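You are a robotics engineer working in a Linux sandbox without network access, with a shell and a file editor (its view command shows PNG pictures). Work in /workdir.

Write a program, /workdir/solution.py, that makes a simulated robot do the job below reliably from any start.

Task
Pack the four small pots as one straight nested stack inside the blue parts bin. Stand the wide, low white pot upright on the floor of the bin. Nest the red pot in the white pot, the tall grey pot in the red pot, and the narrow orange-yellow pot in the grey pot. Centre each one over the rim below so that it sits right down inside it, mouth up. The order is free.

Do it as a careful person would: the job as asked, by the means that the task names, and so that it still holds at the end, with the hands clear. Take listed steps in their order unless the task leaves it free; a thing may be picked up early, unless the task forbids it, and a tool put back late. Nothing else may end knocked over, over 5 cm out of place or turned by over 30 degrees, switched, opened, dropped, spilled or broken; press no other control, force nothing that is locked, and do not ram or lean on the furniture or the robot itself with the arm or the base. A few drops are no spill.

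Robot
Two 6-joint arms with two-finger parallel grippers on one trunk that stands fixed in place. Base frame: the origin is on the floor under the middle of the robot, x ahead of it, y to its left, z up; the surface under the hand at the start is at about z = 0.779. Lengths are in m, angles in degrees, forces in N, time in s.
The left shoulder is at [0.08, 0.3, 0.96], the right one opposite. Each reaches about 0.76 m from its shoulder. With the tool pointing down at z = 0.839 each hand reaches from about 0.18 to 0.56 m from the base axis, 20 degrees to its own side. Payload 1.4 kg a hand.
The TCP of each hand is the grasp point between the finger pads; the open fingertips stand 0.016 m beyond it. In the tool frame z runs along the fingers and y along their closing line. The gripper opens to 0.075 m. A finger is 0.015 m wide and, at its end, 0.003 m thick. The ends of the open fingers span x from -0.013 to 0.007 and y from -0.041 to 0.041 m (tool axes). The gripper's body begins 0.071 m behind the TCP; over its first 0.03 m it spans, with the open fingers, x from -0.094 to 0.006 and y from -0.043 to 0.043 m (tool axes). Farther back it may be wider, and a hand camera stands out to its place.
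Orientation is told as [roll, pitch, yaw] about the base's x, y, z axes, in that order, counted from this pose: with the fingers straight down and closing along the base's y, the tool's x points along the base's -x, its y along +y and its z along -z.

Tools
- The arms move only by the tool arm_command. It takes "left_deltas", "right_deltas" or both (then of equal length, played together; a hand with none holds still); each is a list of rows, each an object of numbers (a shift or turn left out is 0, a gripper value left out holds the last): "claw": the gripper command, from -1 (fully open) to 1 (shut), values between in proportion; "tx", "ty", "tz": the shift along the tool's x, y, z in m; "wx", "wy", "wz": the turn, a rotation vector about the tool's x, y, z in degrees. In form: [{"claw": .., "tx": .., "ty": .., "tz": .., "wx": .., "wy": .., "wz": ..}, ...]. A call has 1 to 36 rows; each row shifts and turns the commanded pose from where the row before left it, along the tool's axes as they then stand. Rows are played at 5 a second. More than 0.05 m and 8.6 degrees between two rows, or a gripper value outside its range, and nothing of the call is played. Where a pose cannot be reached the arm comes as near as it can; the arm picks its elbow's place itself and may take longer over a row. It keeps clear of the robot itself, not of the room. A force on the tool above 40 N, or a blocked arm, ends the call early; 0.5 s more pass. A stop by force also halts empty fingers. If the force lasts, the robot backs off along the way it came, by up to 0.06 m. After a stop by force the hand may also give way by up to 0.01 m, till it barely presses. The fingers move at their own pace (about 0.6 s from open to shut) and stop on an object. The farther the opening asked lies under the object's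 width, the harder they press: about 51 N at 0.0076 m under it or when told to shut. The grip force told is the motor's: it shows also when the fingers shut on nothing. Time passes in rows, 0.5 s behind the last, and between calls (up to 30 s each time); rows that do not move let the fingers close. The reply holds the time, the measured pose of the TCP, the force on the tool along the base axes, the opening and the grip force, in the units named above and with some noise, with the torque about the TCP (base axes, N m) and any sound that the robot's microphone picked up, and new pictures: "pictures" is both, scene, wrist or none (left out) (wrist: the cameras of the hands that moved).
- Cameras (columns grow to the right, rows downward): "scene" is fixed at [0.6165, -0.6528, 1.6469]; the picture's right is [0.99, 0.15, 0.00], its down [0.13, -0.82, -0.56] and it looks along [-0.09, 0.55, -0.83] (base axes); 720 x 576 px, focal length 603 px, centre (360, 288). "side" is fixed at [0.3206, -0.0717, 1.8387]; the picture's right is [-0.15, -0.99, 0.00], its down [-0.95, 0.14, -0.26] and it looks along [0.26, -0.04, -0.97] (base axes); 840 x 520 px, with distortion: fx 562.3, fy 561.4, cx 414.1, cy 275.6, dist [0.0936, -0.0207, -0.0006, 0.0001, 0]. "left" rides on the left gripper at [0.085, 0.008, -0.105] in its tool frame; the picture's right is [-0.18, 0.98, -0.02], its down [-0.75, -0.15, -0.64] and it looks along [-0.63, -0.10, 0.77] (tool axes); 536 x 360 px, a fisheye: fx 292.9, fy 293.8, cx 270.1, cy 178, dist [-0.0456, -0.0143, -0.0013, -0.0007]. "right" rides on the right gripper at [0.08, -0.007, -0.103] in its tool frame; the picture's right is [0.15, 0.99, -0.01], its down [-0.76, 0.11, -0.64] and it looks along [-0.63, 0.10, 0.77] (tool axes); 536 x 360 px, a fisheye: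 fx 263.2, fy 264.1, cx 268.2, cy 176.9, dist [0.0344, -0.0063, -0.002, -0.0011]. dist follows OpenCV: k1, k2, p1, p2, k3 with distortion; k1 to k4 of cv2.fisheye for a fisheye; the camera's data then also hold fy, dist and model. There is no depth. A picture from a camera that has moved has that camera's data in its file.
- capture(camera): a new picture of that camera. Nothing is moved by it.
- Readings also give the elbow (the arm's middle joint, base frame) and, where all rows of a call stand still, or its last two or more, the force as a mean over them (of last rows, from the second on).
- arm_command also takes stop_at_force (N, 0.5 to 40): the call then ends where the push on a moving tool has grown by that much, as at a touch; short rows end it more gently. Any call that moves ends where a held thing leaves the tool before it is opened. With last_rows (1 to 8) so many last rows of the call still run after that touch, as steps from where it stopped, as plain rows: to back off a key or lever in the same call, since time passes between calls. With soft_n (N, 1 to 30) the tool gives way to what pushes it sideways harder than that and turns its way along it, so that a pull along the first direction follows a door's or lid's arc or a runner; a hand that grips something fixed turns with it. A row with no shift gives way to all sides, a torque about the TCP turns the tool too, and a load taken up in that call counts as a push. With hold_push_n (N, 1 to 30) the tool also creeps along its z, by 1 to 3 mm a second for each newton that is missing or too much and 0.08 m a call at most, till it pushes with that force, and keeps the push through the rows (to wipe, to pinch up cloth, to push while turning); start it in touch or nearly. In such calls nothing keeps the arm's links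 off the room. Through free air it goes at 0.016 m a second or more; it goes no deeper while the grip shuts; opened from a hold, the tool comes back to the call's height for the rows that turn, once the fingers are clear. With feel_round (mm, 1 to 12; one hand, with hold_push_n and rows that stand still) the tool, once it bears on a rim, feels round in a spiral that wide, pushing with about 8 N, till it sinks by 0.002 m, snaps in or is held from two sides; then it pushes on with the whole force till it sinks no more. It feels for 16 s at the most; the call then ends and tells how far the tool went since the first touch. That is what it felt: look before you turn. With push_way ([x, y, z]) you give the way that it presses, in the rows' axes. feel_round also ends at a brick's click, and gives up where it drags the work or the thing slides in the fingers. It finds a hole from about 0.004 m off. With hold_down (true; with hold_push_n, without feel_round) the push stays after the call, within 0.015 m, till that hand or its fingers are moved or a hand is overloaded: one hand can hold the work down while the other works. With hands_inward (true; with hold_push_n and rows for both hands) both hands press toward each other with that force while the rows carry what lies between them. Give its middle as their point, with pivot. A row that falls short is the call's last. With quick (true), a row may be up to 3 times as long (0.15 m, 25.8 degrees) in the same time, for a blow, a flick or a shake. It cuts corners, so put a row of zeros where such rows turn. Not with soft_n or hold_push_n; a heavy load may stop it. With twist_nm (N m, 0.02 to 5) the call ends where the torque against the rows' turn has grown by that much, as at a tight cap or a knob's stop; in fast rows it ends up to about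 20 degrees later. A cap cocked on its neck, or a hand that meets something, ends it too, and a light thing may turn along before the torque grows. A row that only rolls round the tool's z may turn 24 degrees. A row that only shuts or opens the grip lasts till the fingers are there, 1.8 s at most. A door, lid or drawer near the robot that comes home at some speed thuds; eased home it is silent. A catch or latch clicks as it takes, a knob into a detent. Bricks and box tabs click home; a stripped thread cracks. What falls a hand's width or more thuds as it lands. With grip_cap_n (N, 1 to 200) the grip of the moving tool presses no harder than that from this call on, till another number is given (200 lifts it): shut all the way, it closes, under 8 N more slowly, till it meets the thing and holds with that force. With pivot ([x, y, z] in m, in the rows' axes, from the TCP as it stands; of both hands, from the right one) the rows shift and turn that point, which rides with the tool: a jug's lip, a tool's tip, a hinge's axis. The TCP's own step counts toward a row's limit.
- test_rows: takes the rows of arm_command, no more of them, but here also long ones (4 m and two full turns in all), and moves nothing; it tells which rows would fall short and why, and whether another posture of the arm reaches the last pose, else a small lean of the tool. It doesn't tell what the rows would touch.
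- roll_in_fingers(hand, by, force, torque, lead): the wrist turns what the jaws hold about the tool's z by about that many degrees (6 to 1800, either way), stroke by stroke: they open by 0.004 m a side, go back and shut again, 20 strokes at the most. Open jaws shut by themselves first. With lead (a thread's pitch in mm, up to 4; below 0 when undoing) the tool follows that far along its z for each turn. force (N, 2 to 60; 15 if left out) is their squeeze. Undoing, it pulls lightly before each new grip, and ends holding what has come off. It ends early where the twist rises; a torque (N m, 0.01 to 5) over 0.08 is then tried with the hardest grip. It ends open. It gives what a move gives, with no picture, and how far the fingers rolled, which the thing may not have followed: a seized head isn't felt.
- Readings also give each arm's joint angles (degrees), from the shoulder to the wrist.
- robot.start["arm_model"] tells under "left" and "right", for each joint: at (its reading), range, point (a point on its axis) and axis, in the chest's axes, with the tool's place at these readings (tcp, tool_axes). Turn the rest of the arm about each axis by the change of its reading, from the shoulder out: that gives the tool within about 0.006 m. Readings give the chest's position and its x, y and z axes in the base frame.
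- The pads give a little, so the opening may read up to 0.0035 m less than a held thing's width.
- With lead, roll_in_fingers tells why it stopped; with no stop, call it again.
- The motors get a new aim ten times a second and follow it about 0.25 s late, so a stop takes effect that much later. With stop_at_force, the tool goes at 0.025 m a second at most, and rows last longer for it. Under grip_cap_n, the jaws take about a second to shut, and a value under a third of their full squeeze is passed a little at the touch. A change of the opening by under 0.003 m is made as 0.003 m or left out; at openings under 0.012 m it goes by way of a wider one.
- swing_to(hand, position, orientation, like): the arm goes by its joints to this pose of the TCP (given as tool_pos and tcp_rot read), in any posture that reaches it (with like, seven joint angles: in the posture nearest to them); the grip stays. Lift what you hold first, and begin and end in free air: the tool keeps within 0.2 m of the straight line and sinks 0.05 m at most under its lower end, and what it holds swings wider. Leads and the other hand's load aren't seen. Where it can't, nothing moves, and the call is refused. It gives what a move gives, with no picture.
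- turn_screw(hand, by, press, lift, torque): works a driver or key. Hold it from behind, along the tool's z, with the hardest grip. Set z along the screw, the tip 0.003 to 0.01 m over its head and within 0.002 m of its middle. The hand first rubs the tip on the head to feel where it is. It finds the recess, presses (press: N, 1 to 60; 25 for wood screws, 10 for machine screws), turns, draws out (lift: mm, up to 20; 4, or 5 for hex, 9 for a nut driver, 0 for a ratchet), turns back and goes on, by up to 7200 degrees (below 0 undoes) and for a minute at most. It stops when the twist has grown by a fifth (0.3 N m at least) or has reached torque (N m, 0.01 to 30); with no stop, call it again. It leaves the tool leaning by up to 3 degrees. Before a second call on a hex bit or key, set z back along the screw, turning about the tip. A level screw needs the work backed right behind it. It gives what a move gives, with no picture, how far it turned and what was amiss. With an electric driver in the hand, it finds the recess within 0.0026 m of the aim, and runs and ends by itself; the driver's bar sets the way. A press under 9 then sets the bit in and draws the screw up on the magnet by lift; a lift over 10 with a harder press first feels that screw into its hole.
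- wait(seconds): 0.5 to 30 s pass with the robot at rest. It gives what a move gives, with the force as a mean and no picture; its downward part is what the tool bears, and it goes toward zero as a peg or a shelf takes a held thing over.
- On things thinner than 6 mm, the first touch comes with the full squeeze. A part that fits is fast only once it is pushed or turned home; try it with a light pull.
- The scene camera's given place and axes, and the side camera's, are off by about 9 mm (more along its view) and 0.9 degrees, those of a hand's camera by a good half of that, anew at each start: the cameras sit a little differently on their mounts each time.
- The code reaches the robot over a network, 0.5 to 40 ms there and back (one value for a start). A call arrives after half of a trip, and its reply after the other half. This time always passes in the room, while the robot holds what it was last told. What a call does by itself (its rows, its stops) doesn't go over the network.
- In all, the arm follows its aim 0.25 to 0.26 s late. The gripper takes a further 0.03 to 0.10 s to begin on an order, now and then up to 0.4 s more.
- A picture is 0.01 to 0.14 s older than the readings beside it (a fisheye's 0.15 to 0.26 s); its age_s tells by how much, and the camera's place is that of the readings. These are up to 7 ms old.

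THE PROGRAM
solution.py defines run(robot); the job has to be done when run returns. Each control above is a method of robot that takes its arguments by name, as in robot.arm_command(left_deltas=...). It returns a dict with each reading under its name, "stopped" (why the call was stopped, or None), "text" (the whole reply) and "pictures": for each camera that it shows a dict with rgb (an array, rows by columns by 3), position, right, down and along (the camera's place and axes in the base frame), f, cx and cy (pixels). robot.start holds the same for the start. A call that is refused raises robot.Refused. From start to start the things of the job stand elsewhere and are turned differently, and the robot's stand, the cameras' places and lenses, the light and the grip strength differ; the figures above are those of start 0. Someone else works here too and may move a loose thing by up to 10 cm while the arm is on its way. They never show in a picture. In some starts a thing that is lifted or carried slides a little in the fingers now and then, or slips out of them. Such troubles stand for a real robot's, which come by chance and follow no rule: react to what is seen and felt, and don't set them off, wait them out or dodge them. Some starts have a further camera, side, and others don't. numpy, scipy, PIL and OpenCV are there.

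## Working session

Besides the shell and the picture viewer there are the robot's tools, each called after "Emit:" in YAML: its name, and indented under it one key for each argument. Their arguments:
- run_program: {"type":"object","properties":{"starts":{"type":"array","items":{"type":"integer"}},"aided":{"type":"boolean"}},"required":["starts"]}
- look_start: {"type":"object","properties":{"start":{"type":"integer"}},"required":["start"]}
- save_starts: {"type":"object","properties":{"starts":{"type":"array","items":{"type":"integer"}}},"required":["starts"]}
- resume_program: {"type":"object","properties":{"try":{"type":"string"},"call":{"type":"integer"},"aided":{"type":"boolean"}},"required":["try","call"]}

Start 0 reads:
clock: 0.0
left_tool_pos: [0.3964, 0.3009, 0.8851]
left_tcp_rot: [0.4, 0.1, -0.4]
left_wrist_force: [0.3, -0.3, 0.2]
left_torque: [0.03, 0.0, -0.02]
left_width: 0.075
left_gripper_force: 0.1
left_joint angles: [0.1, 26.7, 0.0, 93.2, 60.1, 90.4, -0.3]
left_elbow: [0.1988, 0.3, 1.196]
right_tool_pos: [0.3974, -0.3027, 0.8845]
right_tcp_rot: [-0.4, -0.1, 0.0]
right_wrist_force: [0.4, -0.8, -0.2]
right_torque: [0.0, 0.02, 0.04]
right_width: 0.075
right_gripper_force: 0.2
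right_joint angles: [-0.2, 26.8, 0.0, 93.3, 59.8, 90.4, -0.3]
right_elbow: [0.1991, -0.301, 1.196]
chest position: [-0.0001, 0.0002, 0.9601]
chest axes: [[1.0, 0.0, 0.0], [0.0, 1.0, 0.0], [0.0, 0.0, 1.0]]
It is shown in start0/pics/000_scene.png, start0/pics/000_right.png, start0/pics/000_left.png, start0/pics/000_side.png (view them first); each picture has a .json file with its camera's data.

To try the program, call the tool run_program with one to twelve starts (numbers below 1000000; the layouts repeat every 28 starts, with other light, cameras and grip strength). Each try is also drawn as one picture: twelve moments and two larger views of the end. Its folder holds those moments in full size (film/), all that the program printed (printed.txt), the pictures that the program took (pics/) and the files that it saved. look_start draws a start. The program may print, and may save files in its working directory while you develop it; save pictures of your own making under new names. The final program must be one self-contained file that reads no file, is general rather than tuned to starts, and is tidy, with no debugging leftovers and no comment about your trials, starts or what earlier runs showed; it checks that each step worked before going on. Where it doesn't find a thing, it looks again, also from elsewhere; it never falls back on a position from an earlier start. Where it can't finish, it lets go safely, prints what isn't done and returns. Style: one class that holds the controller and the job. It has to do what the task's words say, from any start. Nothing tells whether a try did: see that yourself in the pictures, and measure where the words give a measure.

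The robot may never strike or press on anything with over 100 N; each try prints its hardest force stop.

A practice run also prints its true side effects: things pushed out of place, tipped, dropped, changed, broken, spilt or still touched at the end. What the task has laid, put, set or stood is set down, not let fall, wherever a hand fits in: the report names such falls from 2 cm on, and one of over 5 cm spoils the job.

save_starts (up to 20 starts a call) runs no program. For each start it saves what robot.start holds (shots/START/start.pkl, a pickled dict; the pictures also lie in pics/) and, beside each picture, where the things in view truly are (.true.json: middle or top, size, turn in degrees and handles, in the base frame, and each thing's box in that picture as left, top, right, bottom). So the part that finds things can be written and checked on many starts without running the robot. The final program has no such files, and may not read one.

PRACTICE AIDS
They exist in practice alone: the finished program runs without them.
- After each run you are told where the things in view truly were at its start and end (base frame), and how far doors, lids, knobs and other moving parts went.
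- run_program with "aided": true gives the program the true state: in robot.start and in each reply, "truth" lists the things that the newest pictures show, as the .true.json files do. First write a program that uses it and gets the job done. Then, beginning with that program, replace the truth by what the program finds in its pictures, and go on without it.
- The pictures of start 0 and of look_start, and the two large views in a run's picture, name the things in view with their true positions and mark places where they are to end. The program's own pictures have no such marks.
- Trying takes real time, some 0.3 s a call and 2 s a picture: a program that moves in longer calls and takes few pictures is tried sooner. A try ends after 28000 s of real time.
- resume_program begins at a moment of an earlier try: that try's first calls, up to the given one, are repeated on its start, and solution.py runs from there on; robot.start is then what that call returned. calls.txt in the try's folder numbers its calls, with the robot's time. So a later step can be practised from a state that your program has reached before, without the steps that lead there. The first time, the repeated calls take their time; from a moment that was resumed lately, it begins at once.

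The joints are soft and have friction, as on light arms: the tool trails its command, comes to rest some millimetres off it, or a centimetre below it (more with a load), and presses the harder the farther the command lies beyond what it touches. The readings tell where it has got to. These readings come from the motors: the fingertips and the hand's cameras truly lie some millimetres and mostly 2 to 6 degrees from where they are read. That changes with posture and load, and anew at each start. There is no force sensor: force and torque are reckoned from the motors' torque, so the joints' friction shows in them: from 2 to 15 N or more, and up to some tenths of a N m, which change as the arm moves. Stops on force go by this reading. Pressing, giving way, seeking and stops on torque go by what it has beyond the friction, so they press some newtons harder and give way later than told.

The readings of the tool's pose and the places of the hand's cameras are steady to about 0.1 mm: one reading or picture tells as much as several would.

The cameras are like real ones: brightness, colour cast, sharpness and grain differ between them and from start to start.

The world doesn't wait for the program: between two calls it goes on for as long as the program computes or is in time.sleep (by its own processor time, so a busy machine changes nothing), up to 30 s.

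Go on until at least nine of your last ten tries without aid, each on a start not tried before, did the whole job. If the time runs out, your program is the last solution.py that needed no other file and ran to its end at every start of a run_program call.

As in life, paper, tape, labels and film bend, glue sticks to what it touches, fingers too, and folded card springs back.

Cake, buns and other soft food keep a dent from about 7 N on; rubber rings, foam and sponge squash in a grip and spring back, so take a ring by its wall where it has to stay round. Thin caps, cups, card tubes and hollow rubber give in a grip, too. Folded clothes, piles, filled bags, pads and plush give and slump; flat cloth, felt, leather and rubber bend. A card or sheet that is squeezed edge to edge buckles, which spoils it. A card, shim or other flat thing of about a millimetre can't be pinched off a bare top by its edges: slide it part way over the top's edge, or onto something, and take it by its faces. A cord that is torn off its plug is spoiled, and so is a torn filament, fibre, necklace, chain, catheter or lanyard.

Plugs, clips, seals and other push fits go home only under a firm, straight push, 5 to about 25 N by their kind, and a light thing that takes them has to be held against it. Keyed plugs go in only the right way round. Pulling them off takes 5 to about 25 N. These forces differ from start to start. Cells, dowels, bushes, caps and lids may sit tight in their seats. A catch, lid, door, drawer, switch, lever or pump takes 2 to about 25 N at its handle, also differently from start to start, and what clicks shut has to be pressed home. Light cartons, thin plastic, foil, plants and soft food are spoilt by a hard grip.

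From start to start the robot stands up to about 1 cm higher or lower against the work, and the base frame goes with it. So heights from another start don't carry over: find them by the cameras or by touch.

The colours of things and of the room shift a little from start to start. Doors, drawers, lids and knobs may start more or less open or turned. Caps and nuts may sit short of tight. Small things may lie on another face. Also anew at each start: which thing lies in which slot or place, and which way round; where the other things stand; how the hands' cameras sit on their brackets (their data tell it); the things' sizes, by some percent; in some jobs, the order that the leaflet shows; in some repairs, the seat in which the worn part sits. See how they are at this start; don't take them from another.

```bash
cd /workdir; ls -laR . | head -50; cat start0/pics/*.json; nproc; free -g; python3 -V; pip list 2>/dev/null
```

```text
.:
total 16
drwxr-xr-x  4 agent agent 4096 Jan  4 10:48 .
drwxr-xr-x 22 root  root  4096 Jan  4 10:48 ..
drwxr-xr-x  2 agent agent 4096 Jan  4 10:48 pics
drwxr-xr-x  3 agent agent 4096 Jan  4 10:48 start0

./pics:
total 8
drwxr-xr-x 2 agent agent 4096 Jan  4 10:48 .
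drwxr-xr-x 4 agent agent 4096 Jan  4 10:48 ..

./start0:
total 12
drwxr-xr-x 3 agent agent 4096 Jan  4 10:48 .
drwxr-xr-x 4 agent agent 4096 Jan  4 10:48 ..
drwxr-xr-x 2 agent agent 4096 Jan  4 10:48 pics

./start0/pics:
total 1612
drwxr-xr-x 2 agent agent   4096 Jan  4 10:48 .
drwxr-xr-x 3 agent agent   4096 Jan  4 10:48 ..
-rw-r--r-- 1 agent agent    278 Jan  1  1970 000_left.json
-rw-r--r-- 1 agent agent 242704 Jan  1  1970 000_left.png
-rw-r--r-- 1 agent agent    275 Jan  1  1970 000_right.json
-rw-r--r-- 1 agent agent 242124 Jan  1  1970 000_right.png
-rw-r--r-- 1 agent agent    197 Jan  1  1970 000_scene.json
-rw-r--r-- 1 agent agent 621595 Jan  1  1970 000_scene.png
-rw-r--r-- 1 agent agent    279 Jan  1  1970 000_side.json
-rw-r--r-- 1 agent agent 510819 Jan  1  1970 000_side.png
{"position": [0.3116, 0.3093, 0.9911], "right": [0.1822, 0.9829, 0.0269], "down": [0.7514, -0.1569, 0.6408], "along": [0.6342, -0.0965, -0.7672], "f": 292.9, "cx": 270.1, "cy": 178.0, "fy": 293.8, "dist": [-0.0456, -0.0143, -0.0013, -0.0007], "model": "fisheye", "age_s": 0.208}{"position": [0.3156, -0.3098, 0.9865], "right": [-0.1487, 0.9889, 0.0048], "down": [0.7596, 0.1111, 0.6409], "along": [0.6332, 0.099, -0.7677], "f": 263.2, "cx": 268.2, "cy": 176.9, "fy": 264.1, "dist": [0.0344, -0.0063, -0.002, -0.0011], "model": "fisheye", "age_s": 0.177}{"position": [0.6165, -0.6528, 1.6469], "right": [0.9881, 0.1537, 0.0], "down": [0.1277, -0.8212, -0.5562], "along": [-0.0855, 0.5496, -0.831], "f": 602.7, "cx": 360.0, "cy": 288.0, "age_s": 0.102}{"position": [0.3206, -0.0717, 1.8387], "right": [-0.1484, -0.9889, 0.0], "down": [-0.9547, 0.1432, -0.2608], "along": [0.2579, -0.0387, -0.9654], "f": 562.3, "cx": 414.1, "cy": 275.6, "fy": 561.4, "dist": [0.0936, -0.0207, -0.0006, 0.0001, 0], "model":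 "radial", "age_s": 0.071}2
               total        used        free      shared  buff/cache   available
Mem:               3           0           3           0           0           3
Swap:              0           0           0
Python 3.13.15
```

View /workdir/start0/pics/000_scene.png

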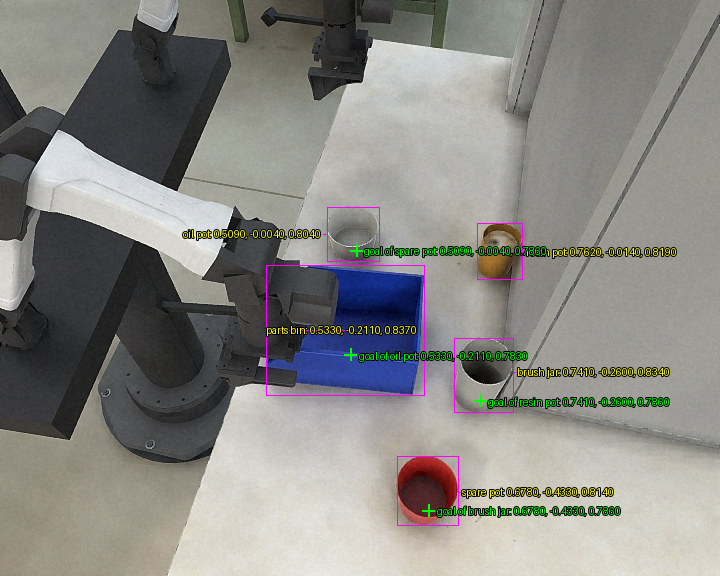

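View /workdir/start0/pics/000_right.png

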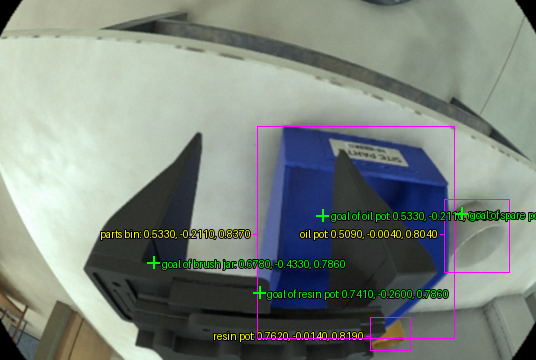

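View /workdir/start0/pics/000_left.png

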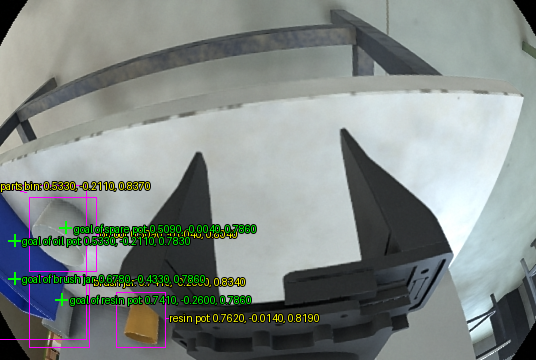

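View /workdir/start0/pics/000_side.png

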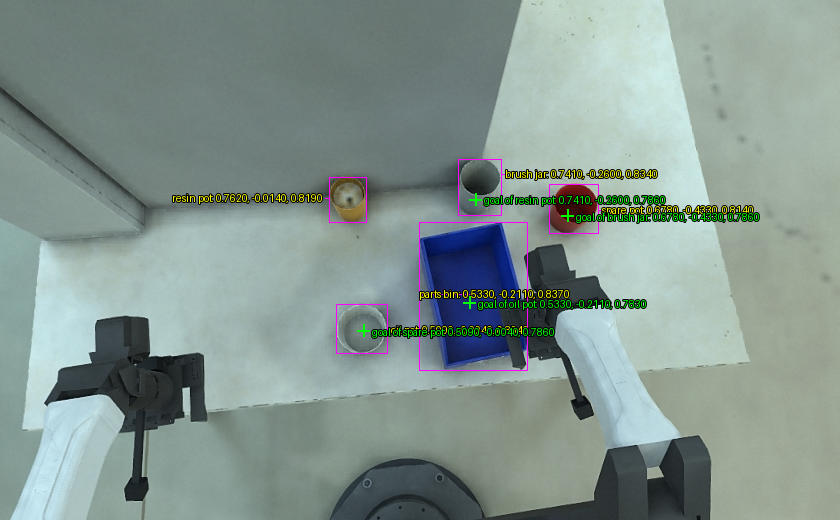

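Emit:
save_starts:
  starts: [0,1,2,3,4,5,6,7,8,9,10,11,12,13,14,15,16,17]

```text
shots/0: start.pkl, pics/000_scene.true.json, pics/000_right.true.json, pics/000_left.true.json, pics/000_side.true.json
shots/1: start.pkl, pics/000_scene.true.json, pics/000_right.true.json, pics/000_left.true.json, pics/000_side.true.json
shots/2: start.pkl, pics/000_scene.true.json, pics/000_right.true.json, pics/000_left.true.json, pics/000_side.true.json
shots/3: start.pkl, pics/000_scene.true.json, pics/000_right.true.json, pics/000_left.true.json, pics/000_side.true.json
shots/4: start.pkl, pics/000_scene.true.json, pics/000_right.true.json, pics/000_left.true.json, pics/000_side.true.json
shots/5: start.pkl, pics/000_scene.true.json, pics/000_right.true.json, pics/000_left.true.json, pics/000_side.true.json
shots/6: start.pkl, pics/000_scene.true.json, pics/000_right.true.json, pics/000_left.true.json, pics/000_side.true.json
shots/7: start.pkl, pics/000_scene.true.json, pics/000_right.true.json, pics/000_left.true.json, pics/000_side.true.json
shots/8: start.pkl, pics/000_scene.true.json, pics/000_right.true.json, pics/000_left.true.json, pics/000_side.true.json
shots/9: start.pkl, pics/000_scene.true.json, pics/000_right.true.json, pics/000_left.true.json, pics/000_side.true.json
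shots/10: start.pkl, pics/000_scene.true.json, pics/000_right.true.json, pics/000_left.true.json, pics/000_side.true.json
shots/11: start.pkl, pics/000_scene.true.json, pics/000_right.true.json, pics/000_left.true.json, pics/000_side.true.json
shots/12: start.pkl, pics/000_scene.true.json, pics/000_right.true.json, pics/000_left.true.json, pics/000_side.true.json
shots/13: start.pkl, pics/000_scene.true.json, pics/000_right.true.json, pics/000_left.true.json, pics/000_side.true.json
shots/14: start.pkl, pics/000_scene.true.json, pics/000_right.true.json, pics/000_left.true.json, pics/000_side.true.json
shots/15: start.pkl, pics/000_scene.true.json, pics/000_right.true.json, pics/000_left.true.json, pics/000_side.true.json
shots/16: start.pkl, pics/000_scene.true.json, pics/000_right.true.json, pics/000_left.true.json, pics/000_side.true.json
shots/17: start.pkl, pics/000_scene.true.json, pics/000_right.true.json, pics/000_left.true.json, pics/000_side.true.json
```

```bash
cd /workdir; ls -R shots | head -40; cat shots/0/pics/*scene.true.json; python3 -c "
import numpy, scipy, cv2, PIL; print(numpy.__version__, scipy.__version__, cv2.__version__, PIL.__version__)
try:
    import matplotlib; print(matplotlib.__version__)
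except Exception as e: print(e)
"; which gcc g++ cc
```

```text
shots:
0
1
10
11
12
13
14
15
16
17
2
3
4
5
6
7
8
9

shots/0:
pics
start.pkl

shots/0/pics:
000_left.json
000_left.png
000_left.true.json
000_right.json
000_right.png
000_right.true.json
000_scene.json
000_scene.png
000_scene.true.json
000_side.json
000_side.png
000_side.true.json

shots/1:
pics
{"time_s": 0.0, "things": [{"name": "oil pot", "centre": [0.509, -0.004, 0.804], "size": [0.09, 0.086, 0.05], "yaw": -132.0, "tilt": 0, "foot_top_z": [0.779, 0.83], "box": [327, 207, 379, 261]}, {"name": "tote", "top": [0.533, -0.211, 0.783], "size": [0.134, 0.212], "yaw": -87.0}, {"name": "spare pot", "centre": [0.678, -0.433, 0.814], "size": [0.08, 0.076, 0.07], "yaw": 179.0, "tilt": 0, "foot_top_z": [0.779, 0.849], "box": [397, 456, 458, 525]}, {"name": "brush jar", "centre": [0.741, -0.26, 0.834], "size": [0.074, 0.07, 0.11], "yaw": 27.0, "tilt": 0, "foot_top_z": [0.779, 0.889], "box": [454, 338, 513, 412]}, {"name": "resin pot", "centre": [0.762, -0.014, 0.819], "size": [0.066, 0.063, 0.08], "yaw": -175.0, "tilt": 0, "foot_top_z": [0.779, 0.859], "box": [477, 223, 522, 279]}, {"name": "parts bin", "centre": [0.533, -0.211, 0.837], "size": [0.146, 0.223, 0.116], "yaw": -87.0, "tilt": 0, "foot_top_z": [0.779, 0.896], "box": [266, 265, 424, 395]}]}2.3.5 1.16.1 4.12.0 12.3.0
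No module named 'matplotlib'which: no gcc in (/usr/local/sbin:/usr/local/bin:/usr/sbin:/usr/bin:/sbin:/bin)
which: no g++ in (/usr/local/sbin:/usr/local/bin:/usr/sbin:/usr/bin:/sbin:/bin)
which: no cc in (/usr/local/sbin:/usr/local/bin:/usr/sbin:/usr/bin:/sbin:/bin)
```

```bash
cd /workdir; cat > show.py <<'E'
import json,pickle,sys,numpy as np
for s in range(18):
    t=json.load(open(f'shots/{s}/pics/000_scene.true.json'))['things']
    print(s)
    for o in t: print('   ',{k:v for k,v in o.items() if k!='box'})
E
python3 show.py; python3 -c "
import pickle
d=pickle.load(open('shots/0/start.pkl','rb'))
for k,v in d.items():
    if k=='pictures':
        for c,p in v.items(): print(c,{a:b for a,b in p.items() if a!='rgb'})
    else: print(k,repr(v))
"
```

```text
0
    {'name': 'oil pot', 'centre': [0.509, -0.004, 0.804], 'size': [0.09, 0.086, 0.05], 'yaw': -132.0, 'tilt': 0, 'foot_top_z': [0.779, 0.83]}
    {'name': 'tote', 'top': [0.533, -0.211, 0.783], 'size': [0.134, 0.212], 'yaw': -87.0}
    {'name': 'spare pot', 'centre': [0.678, -0.433, 0.814], 'size': [0.08, 0.076, 0.07], 'yaw': 179.0, 'tilt': 0, 'foot_top_z': [0.779, 0.849]}
    {'name': 'brush jar', 'centre': [0.741, -0.26, 0.834], 'size': [0.074, 0.07, 0.11], 'yaw': 27.0, 'tilt': 0, 'foot_top_z': [0.779, 0.889]}
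    {'name': 'resin pot', 'centre': [0.762, -0.014, 0.819], 'size': [0.066, 0.063, 0.08], 'yaw': -175.0, 'tilt': 0, 'foot_top_z': [0.779, 0.859]}
    {'name': 'parts bin', 'centre': [0.533, -0.211, 0.837], 'size': [0.146, 0.223, 0.116], 'yaw': -87.0, 'tilt': 0, 'foot_top_z': [0.779, 0.896]}
1
    {'name': 'oil pot', 'centre': [0.554, 0.092, 0.812], 'size': [0.09, 0.086, 0.05], 'yaw': -36.0, 'tilt': 0, 'foot_top_z': [0.787, 0.837]}
    {'name': 'tote', 'top': [0.559, -0.192, 0.791], 'size': [0.137, 0.216], 'yaw': 108.0}
    {'name': 'spare pot', 'centre': [0.653, -0.388, 0.822], 'size': [0.08, 0.076, 0.07], 'yaw': -171.0, 'tilt': 0, 'foot_top_z': [0.787, 0.857]}
    {'name': 'brush jar', 'centre': [0.762, -0.301, 0.842], 'size': [0.074, 0.07, 0.11], 'yaw': -146.0, 'tilt': 0, 'foot_top_z': [0.787, 0.897]}
    {'name': 'resin pot', 'centre': [0.768, 0.124, 0.827], 'size': [0.066, 0.063, 0.08], 'yaw': 71.0, 'tilt': 0, 'foot_top_z': [0.787, 0.867]}
    {'name': 'parts bin', 'centre': [0.559, -0.192, 0.847], 'size': [0.149, 0.228, 0.119], 'yaw': 108.0, 'tilt': 0, 'foot_top_z': [0.787, 0.906]}
2
    {'name': 'oil pot', 'centre': [0.351, 0.554, 0.81], 'size': [0.09, 0.086, 0.05], 'yaw': 125.0, 'tilt': 0, 'foot_top_z': [0.785, 0.835]}
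    {'name': 'tote', 'top': [0.446, 0.354, 0.789], 'size': [0.135, 0.214], 'yaw': 53.0}
    {'name': 'spare pot', 'centre': [0.602, 0.231, 0.82], 'size': [0.08, 0.076, 0.07], 'yaw': -1.0, 'tilt': 0, 'foot_top_z': [0.785, 0.855]}
    {'name': 'brush jar', 'centre': [0.705, 0.502, 0.84], 'size': [0.074, 0.07, 0.11], 'yaw': 87.0, 'tilt': 0, 'foot_top_z': [0.785, 0.895]}
    {'name': 'resin pot', 'centre': [0.511, 0.694, 0.825], 'size': [0.066, 0.063, 0.08], 'yaw': 93.0, 'tilt': 0, 'foot_top_z': [0.785, 0.865]}
    {'name': 'parts bin', 'centre': [0.446, 0.354, 0.844], 'size': [0.147, 0.226, 0.118], 'yaw': 53.0, 'tilt': 0, 'foot_top_z': [0.785, 0.903]}
3
    {'name': 'oil pot', 'centre': [0.508, 0.528, 0.798], 'size': [0.09, 0.086, 0.05], 'yaw': -147.0, 'tilt': 0, 'foot_top_z': [0.772, 0.823]}
    {'name': 'tote', 'top': [0.435, 0.27, 0.776], 'size': [0.134, 0.212], 'yaw': -99.0}
    {'name': 'spare pot', 'centre': [0.587, 0.0, 0.808], 'size': [0.08, 0.076, 0.07], 'yaw': -53.0, 'tilt': 0, 'foot_top_z': [0.772, 0.843]}
    {'name': 'brush jar', 'centre': [0.734, 0.053, 0.828], 'size': [0.074, 0.07, 0.11], 'yaw': -99.0, 'tilt': 0, 'foot_top_z': [0.772, 0.883]}
    {'name': 'resin pot', 'centre': [0.633, 0.525, 0.813], 'size': [0.066, 0.063, 0.08], 'yaw': -161.0, 'tilt': 0, 'foot_top_z': [0.772, 0.853]}
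    {'name': 'parts bin', 'centre': [0.435, 0.27, 0.831], 'size': [0.146, 0.223, 0.117], 'yaw': -99.0, 'tilt': 0, 'foot_top_z': [0.772, 0.889]}
4
    {'name': 'oil pot', 'centre': [0.626, 0.318, 0.81], 'size': [0.09, 0.086, 0.05], 'yaw': -144.0, 'tilt': 0, 'foot_top_z': [0.784, 0.835]}
    {'name': 'tote', 'top': [0.589, -0.043, 0.788], 'size': [0.137, 0.216], 'yaw': 136.0}
    {'name': 'spare pot', 'centre': [0.618, -0.325, 0.82], 'size': [0.08, 0.076, 0.07], 'yaw': -18.0, 'tilt': 0, 'foot_top_z': [0.784, 0.855]}
    {'name': 'brush jar', 'centre': [0.777, -0.242, 0.839], 'size': [0.074, 0.07, 0.11], 'yaw': -95.0, 'tilt': 0, 'foot_top_z': [0.784, 0.895]}
    {'name': 'resin pot', 'centre': [0.818, 0.212, 0.824], 'size': [0.066, 0.063, 0.08], 'yaw': -155.0, 'tilt': 0, 'foot_top_z': [0.784, 0.865]}
    {'name': 'parts bin', 'centre': [0.589, -0.043, 0.844], 'size': [0.149, 0.228, 0.119], 'yaw': 136.0, 'tilt': 0, 'foot_top_z': [0.784, 0.903]}
5
    {'name': 'oil pot', 'centre': [0.488, 0.384, 0.799], 'size': [0.09, 0.086, 0.05], 'yaw': -9.0, 'tilt': 0, 'foot_top_z': [0.773, 0.824]}
    {'name': 'tote', 'top': [0.633, 0.117, 0.777], 'size': [0.135, 0.213], 'yaw': 3.0}
    {'name': 'spare pot', 'centre': [0.561, -0.107, 0.809], 'size': [0.08, 0.076, 0.07], 'yaw': -132.0, 'tilt': 0, 'foot_top_z': [0.773, 0.844]}
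    {'name': 'brush jar', 'centre': [0.696, -0.102, 0.829], 'size': [0.074, 0.07, 0.11], 'yaw': -32.0, 'tilt': 0, 'foot_top_z': [0.773, 0.884]}
    {'name': 'resin pot', 'centre': [0.623, 0.284, 0.814], 'size': [0.066, 0.063, 0.08], 'yaw': -95.0, 'tilt': 0, 'foot_top_z': [0.773, 0.854]}
6
    {'name': 'oil pot', 'centre': [0.326, 0.573, 0.806], 'size': [0.09, 0.086, 0.05], 'yaw': 87.0, 'tilt': 0, 'foot_top_z': [0.781, 0.831]}
    {'name': 'tote', 'top': [0.498, 0.309, 0.785], 'size': [0.13, 0.206], 'yaw': 50.0}
    {'name': 'spare pot', 'centre': [0.715, 0.169, 0.816], 'size': [0.08, 0.076, 0.07], 'yaw': 84.0, 'tilt': 0, 'foot_top_z': [0.781, 0.851]}
    {'name': 'brush jar', 'centre': [0.684, 0.515, 0.836], 'size': [0.074, 0.07, 0.11], 'yaw': 45.0, 'tilt': 0, 'foot_top_z': [0.781, 0.891]}
    {'name': 'resin pot', 'centre': [0.402, 0.694, 0.821], 'size': [0.066, 0.063, 0.08], 'yaw': 164.0, 'tilt': 0, 'foot_top_z': [0.781, 0.861]}
    {'name': 'parts bin', 'centre': [0.498, 0.309, 0.838], 'size': [0.142, 0.217, 0.113], 'yaw': 50.0, 'tilt': 0, 'foot_top_z': [0.781, 0.894]}
7
    {'name': 'oil pot', 'centre': [0.138, 0.827, 0.801], 'size': [0.09, 0.086, 0.05], 'yaw': 116.0, 'tilt': 0, 'foot_top_z': [0.776, 0.826]}
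    {'name': 'tote', 'top': [0.316, 0.492, 0.78], 'size': [0.127, 0.201], 'yaw': -59.0}
    {'name': 'spare pot', 'centre': [0.594, 0.337, 0.811], 'size': [0.08, 0.076, 0.07], 'yaw': -169.0, 'tilt': 0, 'foot_top_z': [0.776, 0.846]}
    {'name': 'brush jar', 'centre': [0.556, 0.561, 0.831], 'size': [0.074, 0.07, 0.11], 'yaw': 84.0, 'tilt': 0, 'foot_top_z': [0.776, 0.886]}
    {'name': 'resin pot', 'centre': [0.225, 0.767, 0.816], 'size': [0.066, 0.063, 0.08], 'yaw': -3.0, 'tilt': 0, 'foot_top_z': [0.776, 0.856]}
    {'name': 'parts bin', 'centre': [0.316, 0.492, 0.831], 'size': [0.138, 0.212, 0.111], 'yaw': -59.0, 'tilt': 0, 'foot_top_z': [0.776, 0.887]}
8
    {'name': 'oil pot', 'centre': [0.314, 0.113, 0.795], 'size': [0.09, 0.086, 0.05], 'yaw': -21.0, 'tilt': 0, 'foot_top_z': [0.77, 0.821]}
    {'name': 'tote', 'top': [0.498, -0.092, 0.774], 'size': [0.129, 0.204], 'yaw': -30.0}
    {'name': 'spare pot', 'centre': [0.683, -0.145, 0.805], 'size': [0.08, 0.076, 0.07], 'yaw': 69.0, 'tilt': 0, 'foot_top_z': [0.77, 0.84]}
    {'name': 'brush jar', 'centre': [0.714, 0.07, 0.825], 'size': [0.074, 0.07, 0.11], 'yaw': 141.0, 'tilt': 0, 'foot_top_z': [0.77, 0.88]}
    {'name': 'resin pot', 'centre': [0.518, 0.187, 0.81], 'size': [0.066, 0.063, 0.08], 'yaw': -28.0, 'tilt': 0, 'foot_top_z': [0.77, 0.85]}
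    {'name': 'parts bin', 'centre': [0.498, -0.092, 0.826], 'size': [0.14, 0.215, 0.112], 'yaw': -30.0, 'tilt': 0, 'foot_top_z': [0.77, 0.882]}
9
    {'name': 'oil pot', 'centre': [0.662, -0.308, 0.814], 'size': [0.09, 0.086, 0.05], 'yaw': 138.0, 'tilt': 0, 'foot_top_z': [0.789, 0.84]}
    {'name': 'tote', 'top': [0.502, -0.436, 0.793], 'size': [0.136, 0.216], 'yaw': 102.0}
    {'name': 'spare pot', 'centre': [0.308, -0.716, 0.824], 'size': [0.08, 0.076, 0.07], 'yaw': 123.0, 'tilt': 0, 'foot_top_z': [0.789, 0.859]}
    {'name': 'brush jar', 'centre': [0.474, -0.754, 0.844], 'size': [0.074, 0.07, 0.11], 'yaw': 123.0, 'tilt': 0, 'foot_top_z': [0.789, 0.899]}
    {'name': 'resin pot', 'centre': [0.699, -0.537, 0.829], 'size': [0.066, 0.063, 0.08], 'yaw': 150.0, 'tilt': 0, 'foot_top_z': [0.789, 0.869]}
    {'name': 'parts bin', 'centre': [0.502, -0.436, 0.849], 'size': [0.148, 0.227, 0.119], 'yaw': 102.0, 'tilt': 0, 'foot_top_z': [0.789, 0.908]}
10
    {'name': 'oil pot', 'centre': [0.475, 0.513, 0.803], 'size': [0.09, 0.086, 0.05], 'yaw': -51.0, 'tilt': 0, 'foot_top_z': [0.777, 0.828]}
    {'name': 'tote', 'top': [0.544, 0.318, 0.781], 'size': [0.128, 0.202], 'yaw': 97.0}
    {'name': 'spare pot', 'centre': [0.465, -0.143, 0.813], 'size': [0.08, 0.076, 0.07], 'yaw': 2.0, 'tilt': 0, 'foot_top_z': [0.777, 0.848]}
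    {'name': 'brush jar', 'centre': [0.71, -0.076, 0.832], 'size': [0.074, 0.07, 0.11], 'yaw': 43.0, 'tilt': 0, 'foot_top_z': [0.777, 0.888]}
    {'name': 'resin pot', 'centre': [0.642, 0.49, 0.817], 'size': [0.066, 0.063, 0.08], 'yaw': -167.0, 'tilt': 0, 'foot_top_z': [0.777, 0.858]}
    {'name': 'parts bin', 'centre': [0.544, 0.318, 0.833], 'size': [0.139, 0.213, 0.111], 'yaw': 97.0, 'tilt': 0, 'foot_top_z': [0.777, 0.889]}
11
    {'name': 'oil pot', 'centre': [0.586, 0.171, 0.799], 'size': [0.09, 0.086, 0.05], 'yaw': 146.0, 'tilt': 0, 'foot_top_z': [0.773, 0.824]}
    {'name': 'tote', 'top': [0.582, -0.017, 0.777], 'size': [0.135, 0.213], 'yaw': -76.0}
    {'name': 'spare pot', 'centre': [0.601, -0.165, 0.809], 'size': [0.08, 0.076, 0.07], 'yaw': -149.0, 'tilt': 0, 'foot_top_z': [0.773, 0.844]}
    {'name': 'brush jar', 'centre': [0.733, -0.327, 0.828], 'size': [0.074, 0.07, 0.11], 'yaw': -53.0, 'tilt': 0, 'foot_top_z': [0.773, 0.884]}
    {'name': 'resin pot', 'centre': [0.723, 0.256, 0.813], 'size': [0.066, 0.063, 0.08], 'yaw': 103.0, 'tilt': 0, 'foot_top_z': [0.773, 0.854]}
    {'name': 'parts bin', 'centre': [0.582, -0.017, 0.832], 'size': [0.147, 0.225, 0.117], 'yaw': -76.0, 'tilt': 0, 'foot_top_z': [0.773, 0.891]}
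12
    {'name': 'oil pot', 'centre': [0.672, -0.199, 0.808], 'size': [0.09, 0.086, 0.05], 'yaw': 74.0, 'tilt': 0, 'foot_top_z': [0.782, 0.833]}
    {'name': 'tote', 'top': [0.546, -0.425, 0.786], 'size': [0.128, 0.202], 'yaw': 155.0}
    {'name': 'spare pot', 'centre': [0.423, -0.601, 0.818], 'size': [0.08, 0.076, 0.07], 'yaw': 54.0, 'tilt': 0, 'foot_top_z': [0.782, 0.853]}
    {'name': 'brush jar', 'centre': [0.468, -0.681, 0.838], 'size': [0.074, 0.07, 0.11], 'yaw': -83.0, 'tilt': 0, 'foot_top_z': [0.782, 0.893]}
    {'name': 'resin pot', 'centre': [0.76, -0.337, 0.823], 'size': [0.066, 0.063, 0.08], 'yaw': -48.0, 'tilt': 0, 'foot_top_z': [0.782, 0.863]}
    {'name': 'parts bin', 'centre': [0.546, -0.425, 0.838], 'size': [0.139, 0.213, 0.111], 'yaw': 155.0, 'tilt': 0, 'foot_top_z': [0.782, 0.894]}
13
    {'name': 'oil pot', 'centre': [0.574, 0.157, 0.799], 'size': [0.09, 0.086, 0.05], 'yaw': -84.0, 'tilt': 0, 'foot_top_z': [0.773, 0.824]}
    {'name': 'tote', 'top': [0.591, -0.108, 0.777], 'size': [0.132, 0.209], 'yaw': 60.0}
    {'name': 'spare pot', 'centre': [0.549, -0.427, 0.809], 'size': [0.08, 0.076, 0.07], 'yaw': -24.0, 'tilt': 0, 'foot_top_z': [0.773, 0.844]}
    {'name': 'brush jar', 'centre': [0.742, -0.389, 0.828], 'size': [0.074, 0.07, 0.11], 'yaw': 71.0, 'tilt': 0, 'foot_top_z': [0.773, 0.884]}
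    {'name': 'resin pot', 'centre': [0.757, 0.069, 0.813], 'size': [0.066, 0.063, 0.08], 'yaw': 11.0, 'tilt': 0, 'foot_top_z': [0.773, 0.854]}
    {'name': 'parts bin', 'centre': [0.591, -0.108, 0.831], 'size': [0.144, 0.221, 0.115], 'yaw': 60.0, 'tilt': 0, 'foot_top_z': [0.773, 0.889]}
14
    {'name': 'oil pot', 'centre': [0.793, 0.059, 0.796], 'size': [0.09, 0.086, 0.05], 'yaw': 107.0, 'tilt': 0, 'foot_top_z': [0.771, 0.821]}
    {'name': 'tote', 'top': [0.586, -0.007, 0.774], 'size': [0.135, 0.213], 'yaw': -103.0}
    {'name': 'spare pot', 'centre': [0.457, -0.269, 0.806], 'size': [0.08, 0.076, 0.07], 'yaw': 31.0, 'tilt': 0, 'foot_top_z': [0.771, 0.841]}
    {'name': 'brush jar', 'centre': [0.54, -0.358, 0.826], 'size': [0.074, 0.07, 0.11], 'yaw': -11.0, 'tilt': 0, 'foot_top_z': [0.771, 0.881]}
    {'name': 'resin pot', 'centre': [0.712, -0.146, 0.811], 'size': [0.066, 0.063, 0.08], 'yaw': 101.0, 'tilt': 0, 'foot_top_z': [0.771, 0.851]}
    {'name': 'parts bin', 'centre': [0.586, -0.007, 0.829], 'size': [0.146, 0.224, 0.117], 'yaw': -103.0, 'tilt': 0, 'foot_top_z': [0.771, 0.888]}
15
    {'name': 'oil pot', 'centre': [0.506, 0.245, 0.811], 'size': [0.09, 0.086, 0.05], 'yaw': -137.0, 'tilt': 0, 'foot_top_z': [0.786, 0.836]}
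    {'name': 'tote', 'top': [0.724, 0.061, 0.79], 'size': [0.135, 0.214], 'yaw': 81.0}
    {'name': 'spare pot', 'centre': [0.599, -0.136, 0.821], 'size': [0.08, 0.076, 0.07], 'yaw': 37.0, 'tilt': 0, 'foot_top_z': [0.786, 0.856]}
    {'name': 'brush jar', 'centre': [0.773, -0.256, 0.841], 'size': [0.074, 0.07, 0.11], 'yaw': 112.0, 'tilt': 0, 'foot_top_z': [0.786, 0.896]}
    {'name': 'resin pot', 'centre': [0.679, 0.294, 0.826], 'size': [0.066, 0.063, 0.08], 'yaw': 12.0, 'tilt': 0, 'foot_top_z': [0.786, 0.866]}
    {'name': 'parts bin', 'centre': [0.724, 0.061, 0.845], 'size': [0.147, 0.225, 0.118], 'yaw': 81.0, 'tilt': 0, 'foot_top_z': [0.786, 0.903]}
16
    {'name': 'oil pot', 'centre': [0.689, 0.126, 0.807], 'size': [0.09, 0.086, 0.05], 'yaw': 43.0, 'tilt': 0, 'foot_top_z': [0.782, 0.832]}
    {'name': 'tote', 'top': [0.622, -0.168, 0.786], 'size': [0.129, 0.204], 'yaw': 59.0}
    {'name': 'spare pot', 'centre': [0.527, -0.392, 0.817], 'size': [0.08, 0.076, 0.07], 'yaw': -127.0, 'tilt': 0, 'foot_top_z': [0.782, 0.852]}
    {'name': 'brush jar', 'centre': [0.664, -0.335, 0.837], 'size': [0.074, 0.07, 0.11], 'yaw': 40.0, 'tilt': 0, 'foot_top_z': [0.782, 0.892]}
    {'name': 'resin pot', 'centre': [0.808, 0.108, 0.822], 'size': [0.066, 0.063, 0.08], 'yaw': 50.0, 'tilt': 0, 'foot_top_z': [0.782, 0.862]}
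    {'name': 'parts bin', 'centre': [0.622, -0.168, 0.838], 'size': [0.141, 0.216, 0.113], 'yaw': 59.0, 'tilt': 0, 'foot_top_z': [0.782, 0.894]}
17
    {'name': 'oil pot', 'centre': [0.572, 0.023, 0.805], 'size': [0.09, 0.086, 0.05], 'yaw': 13.0, 'tilt': 0, 'foot_top_z': [0.78, 0.831]}
    {'name': 'tote', 'top': [0.379, -0.236, 0.784], 'size': [0.137, 0.216], 'yaw': -143.0}
    {'name': 'spare pot', 'centre': [0.482, -0.477, 0.815], 'size': [0.08, 0.076, 0.07], 'yaw': -23.0, 'tilt': 0, 'foot_top_z': [0.78, 0.851]}
    {'name': 'brush jar', 'centre': [0.572, -0.303, 0.835], 'size': [0.074, 0.07, 0.11], 'yaw': 171.0, 'tilt': 0, 'foot_top_z': [0.78, 0.89]}
    {'name': 'resin pot', 'centre': [0.634, -0.194, 0.82], 'size': [0.066, 0.063, 0.08], 'yaw': 75.0, 'tilt': 0, 'foot_top_z': [0.78, 0.86]}
    {'name': 'parts bin', 'centre': [0.379, -0.236, 0.84], 'size': [0.148, 0.228, 0.119], 'yaw': -143.0, 'tilt': 0, 'foot_top_z': [0.78, 0.899]}
stopped None
text 'clock: 0.0\nleft_tool_pos: [0.3964, 0.3009, 0.8851]\nleft_tcp_rot: [0.4, 0.1, -0.4]\nleft_wrist_force: [0.3, -0.3, 0.2]\nleft_torque: [0.03, 0.0, -0.02]\nleft_width: 0.075\nleft_gripper_force: 0.1\nleft_joint angles: [0.1, 26.7, 0.0, 93.2, 60.1, 90.4, -0.3]\nleft_elbow: [0.1988, 0.3, 1.196]\nright_tool_pos: [0.3974, -0.3027, 0.8845]\nright_tcp_rot: [-0.4, -0.1, 0.0]\nright_wrist_force: [0.4, -0.8, -0.2]\nright_torque: [0.0, 0.02, 0.04]\nright_width: 0.075\nright_gripper_force: 0.2\nright_joint angles: [-0.2, 26.8, 0.0, 93.3, 59.8, 90.4, -0.3]\nright_elbow: [0.1991, -0.301, 1.196]\nchest position: [-0.0001, 0.0002, 0.9601]\nchest axes: [[1.0, 0.0, 0.0], [0.0, 1.0, 0.0], [0.0, 0.0, 1.0]]'
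clock 0.0
left_tool_pos [0.3964, 0.3009, 0.8851]
left_tcp_rot [0.4, 0.1, -0.4]
left_wrist_force [0.3, -0.3, 0.2]
left_torque [0.03, 0.0, -0.02]
left_width 0.075
left_gripper_force 0.1
left_joint angles [0.1, 26.7, 0.0, 93.2, 60.1, 90.4, -0.3]
left_elbow [0.1988, 0.3, 1.196]
right_tool_pos [0.3974, -0.3027, 0.8845]
right_tcp_rot [-0.4, -0.1, 0.0]
right_wrist_force [0.4, -0.8, -0.2]
right_torque [0.0, 0.02, 0.04]
right_width 0.075
right_gripper_force 0.2
right_joint angles [-0.2, 26.8, 0.0, 93.3, 59.8, 90.4, -0.3]
right_elbow [0.1991, -0.301, 1.196]
chest position [-0.0001, 0.0002, 0.9601]
chest axes [[1.0, 0.0, 0.0], [0.0, 1.0, 0.0], [0.0, 0.0, 1.0]]
scene {'position': array([ 0.6165, -0.6528,  1.6469]), 'right': array([0.9881, 0.1537, 0.    ]), 'down': array([ 0.1277, -0.8212, -0.5562]), 'along': array([-0.0855,  0.5496, -0.831 ]), 'f': 602.7, 'cx': 360.0, 'cy': 288.0, 'age_s': 0.102}
right {'position': array([ 0.3156, -0.3098,  0.9865]), 'right': array([-0.1487,  0.9889,  0.0048]), 'down': array([0.7596, 0.1111, 0.6409]), 'along': array([ 0.6332,  0.099 , -0.7677]), 'f': 263.2, 'cx': 268.2, 'cy': 176.9, 'fy': 264.1, 'dist': array([ 0.0344, -0.0063, -0.002 , -0.0011]), 'model': 'fisheye', 'age_s': 0.177}
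left {'position': array([0.3116, 0.3093, 0.9911]), 'right': array([0.1822, 0.9829, 0.0269]), 'down': array([ 0.7514, -0.1569,  0.6408]), 'along': array([ 0.6342, -0.0965, -0.7672]), 'f': 292.9, 'cx': 270.1, 'cy': 178.0, 'fy': 293.8, 'dist': array([-0.0456, -0.0143, -0.0013, -0.0007]), 'model': 'fisheye', 'age_s': 0.208}
side {'position': array([ 0.3206, -0.0717,  1.8387]), 'right': array([-0.1484, -0.9889,  0.    ]), 'down': array([-0.9547,  0.1432, -0.2608]), 'along': array([ 0.2579, -0.0387, -0.9654]), 'f': 562.3, 'cx': 414.1, 'cy': 275.6, 'fy': 561.4, 'dist': array([ 0.0936, -0.0207, -0.0006,  0.0001,  0.    ]), 'model': 'radial', 'age_s': 0.071}
arm_model {'left': {'at': [0.08, 26.73, 0.0, 93.24, 60.13, 90.45, -0.31], 'range': [[-148.0, 173.0], [-88.0, 118.0], [0.0, 0.0], [2.0, 175.0], [-88.0, 88.0], [2.0, 178.0], [-118.0, 118.0]], 'point': [[0.06, 0.3, -0.0409], [0.08, 0.2999, 0.0], [0.08, 0.2999, 0.0], [0.1987, 0.2998, 0.2358], [0.441, 0.2995, 0.1654], [0.4803, 0.2994, 0.0913], [0.4408, 0.2998, 0.0561]], 'axis': [[0.0, 0.0, -1.0], [0.0014, 1.0, 0.0], [0.0, 0.0, 0.0], [0.0014, 1.0, 0.0], [0.0014, 1.0, 0.0], [1.0, -0.0014, -0.0017], [0.0017, -0.0078, 1.0]], 'slides': [False, False, False, False, False, False, False], 'tcp': [0.3965, 0.3011, -0.0748], 'tool_axes': [[-1.0, 0.0068, 0.0018], [0.0068, 0.9999, 0.0078], [-0.0017, 0.0078, -1.0]]}, 'right': {'at': [-0.23, 26.78, 0.0, 93.31, 59.79, 90.39, -0.26], 'range': [[-148.0, 173.0], [-88.0, 118.0], [0.0, 0.0], [2.0, 175.0], [-88.0, 88.0], [2.0, 178.0], [-118.0, 118.0]], 'point': [[0.06, -0.3, -0.0409], [0.08, -0.3001, 0.0], [0.08, -0.3001, 0.0], [0.1989, -0.3005, 0.2357], [0.441, -0.3015, 0.1648], [0.4807, -0.3017, 0.0909], [0.4412, -0.3018, 0.0555]], 'axis': [[0.0, 0.0, 1.0], [0.004, 1.0, 0.0], [0.0, 0.0, 0.0], [0.004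, 1.0, 0.0], [0.004, 1.0, 0.0], [-1.0, 0.004, -0.0021], [0.0021, -0.0068, -1.0]], 'slides': [False, False, False, False, False, False, False], 'tcp': [0.3975, -0.3027, -0.0756], 'tool_axes': [[-1.0, -0.0005, -0.0021], [-0.0005, 1.0, -0.0068], [0.0021, -0.0068, -1.0]]}}
```

```bash
cd /workdir; mkdir -p v; python3 -c "
import cv2,numpy as np
for n,rng in enumerate([range(0,6),range(6,12),range(12,18)]):
    ims=[cv2.imread(f'shots/{s}/pics/000_scene.png') for s in rng]
    print([i.shape for i in ims])
    ims=[cv2.resize(i,(720,576)) for i in ims]
    cv2.imwrite(f'v/m{n}.jpg',np.vstack([np.hstack(ims[:3]),np.hstack(ims[3:])]))
"
```

```text
[(576, 720, 3), (576, 720, 3), (576, 720, 3), (576, 720, 3), (576, 720, 3), (576, 720, 3)]
[(576, 720, 3), (576, 720, 3), (576, 720, 3), (576, 720, 3), (576, 720, 3), (576, 720, 3)]
[(576, 720, 3), (576, 720, 3), (576, 720, 3), (576, 720, 3), (576, 720, 3), (576, 720, 3)]
```

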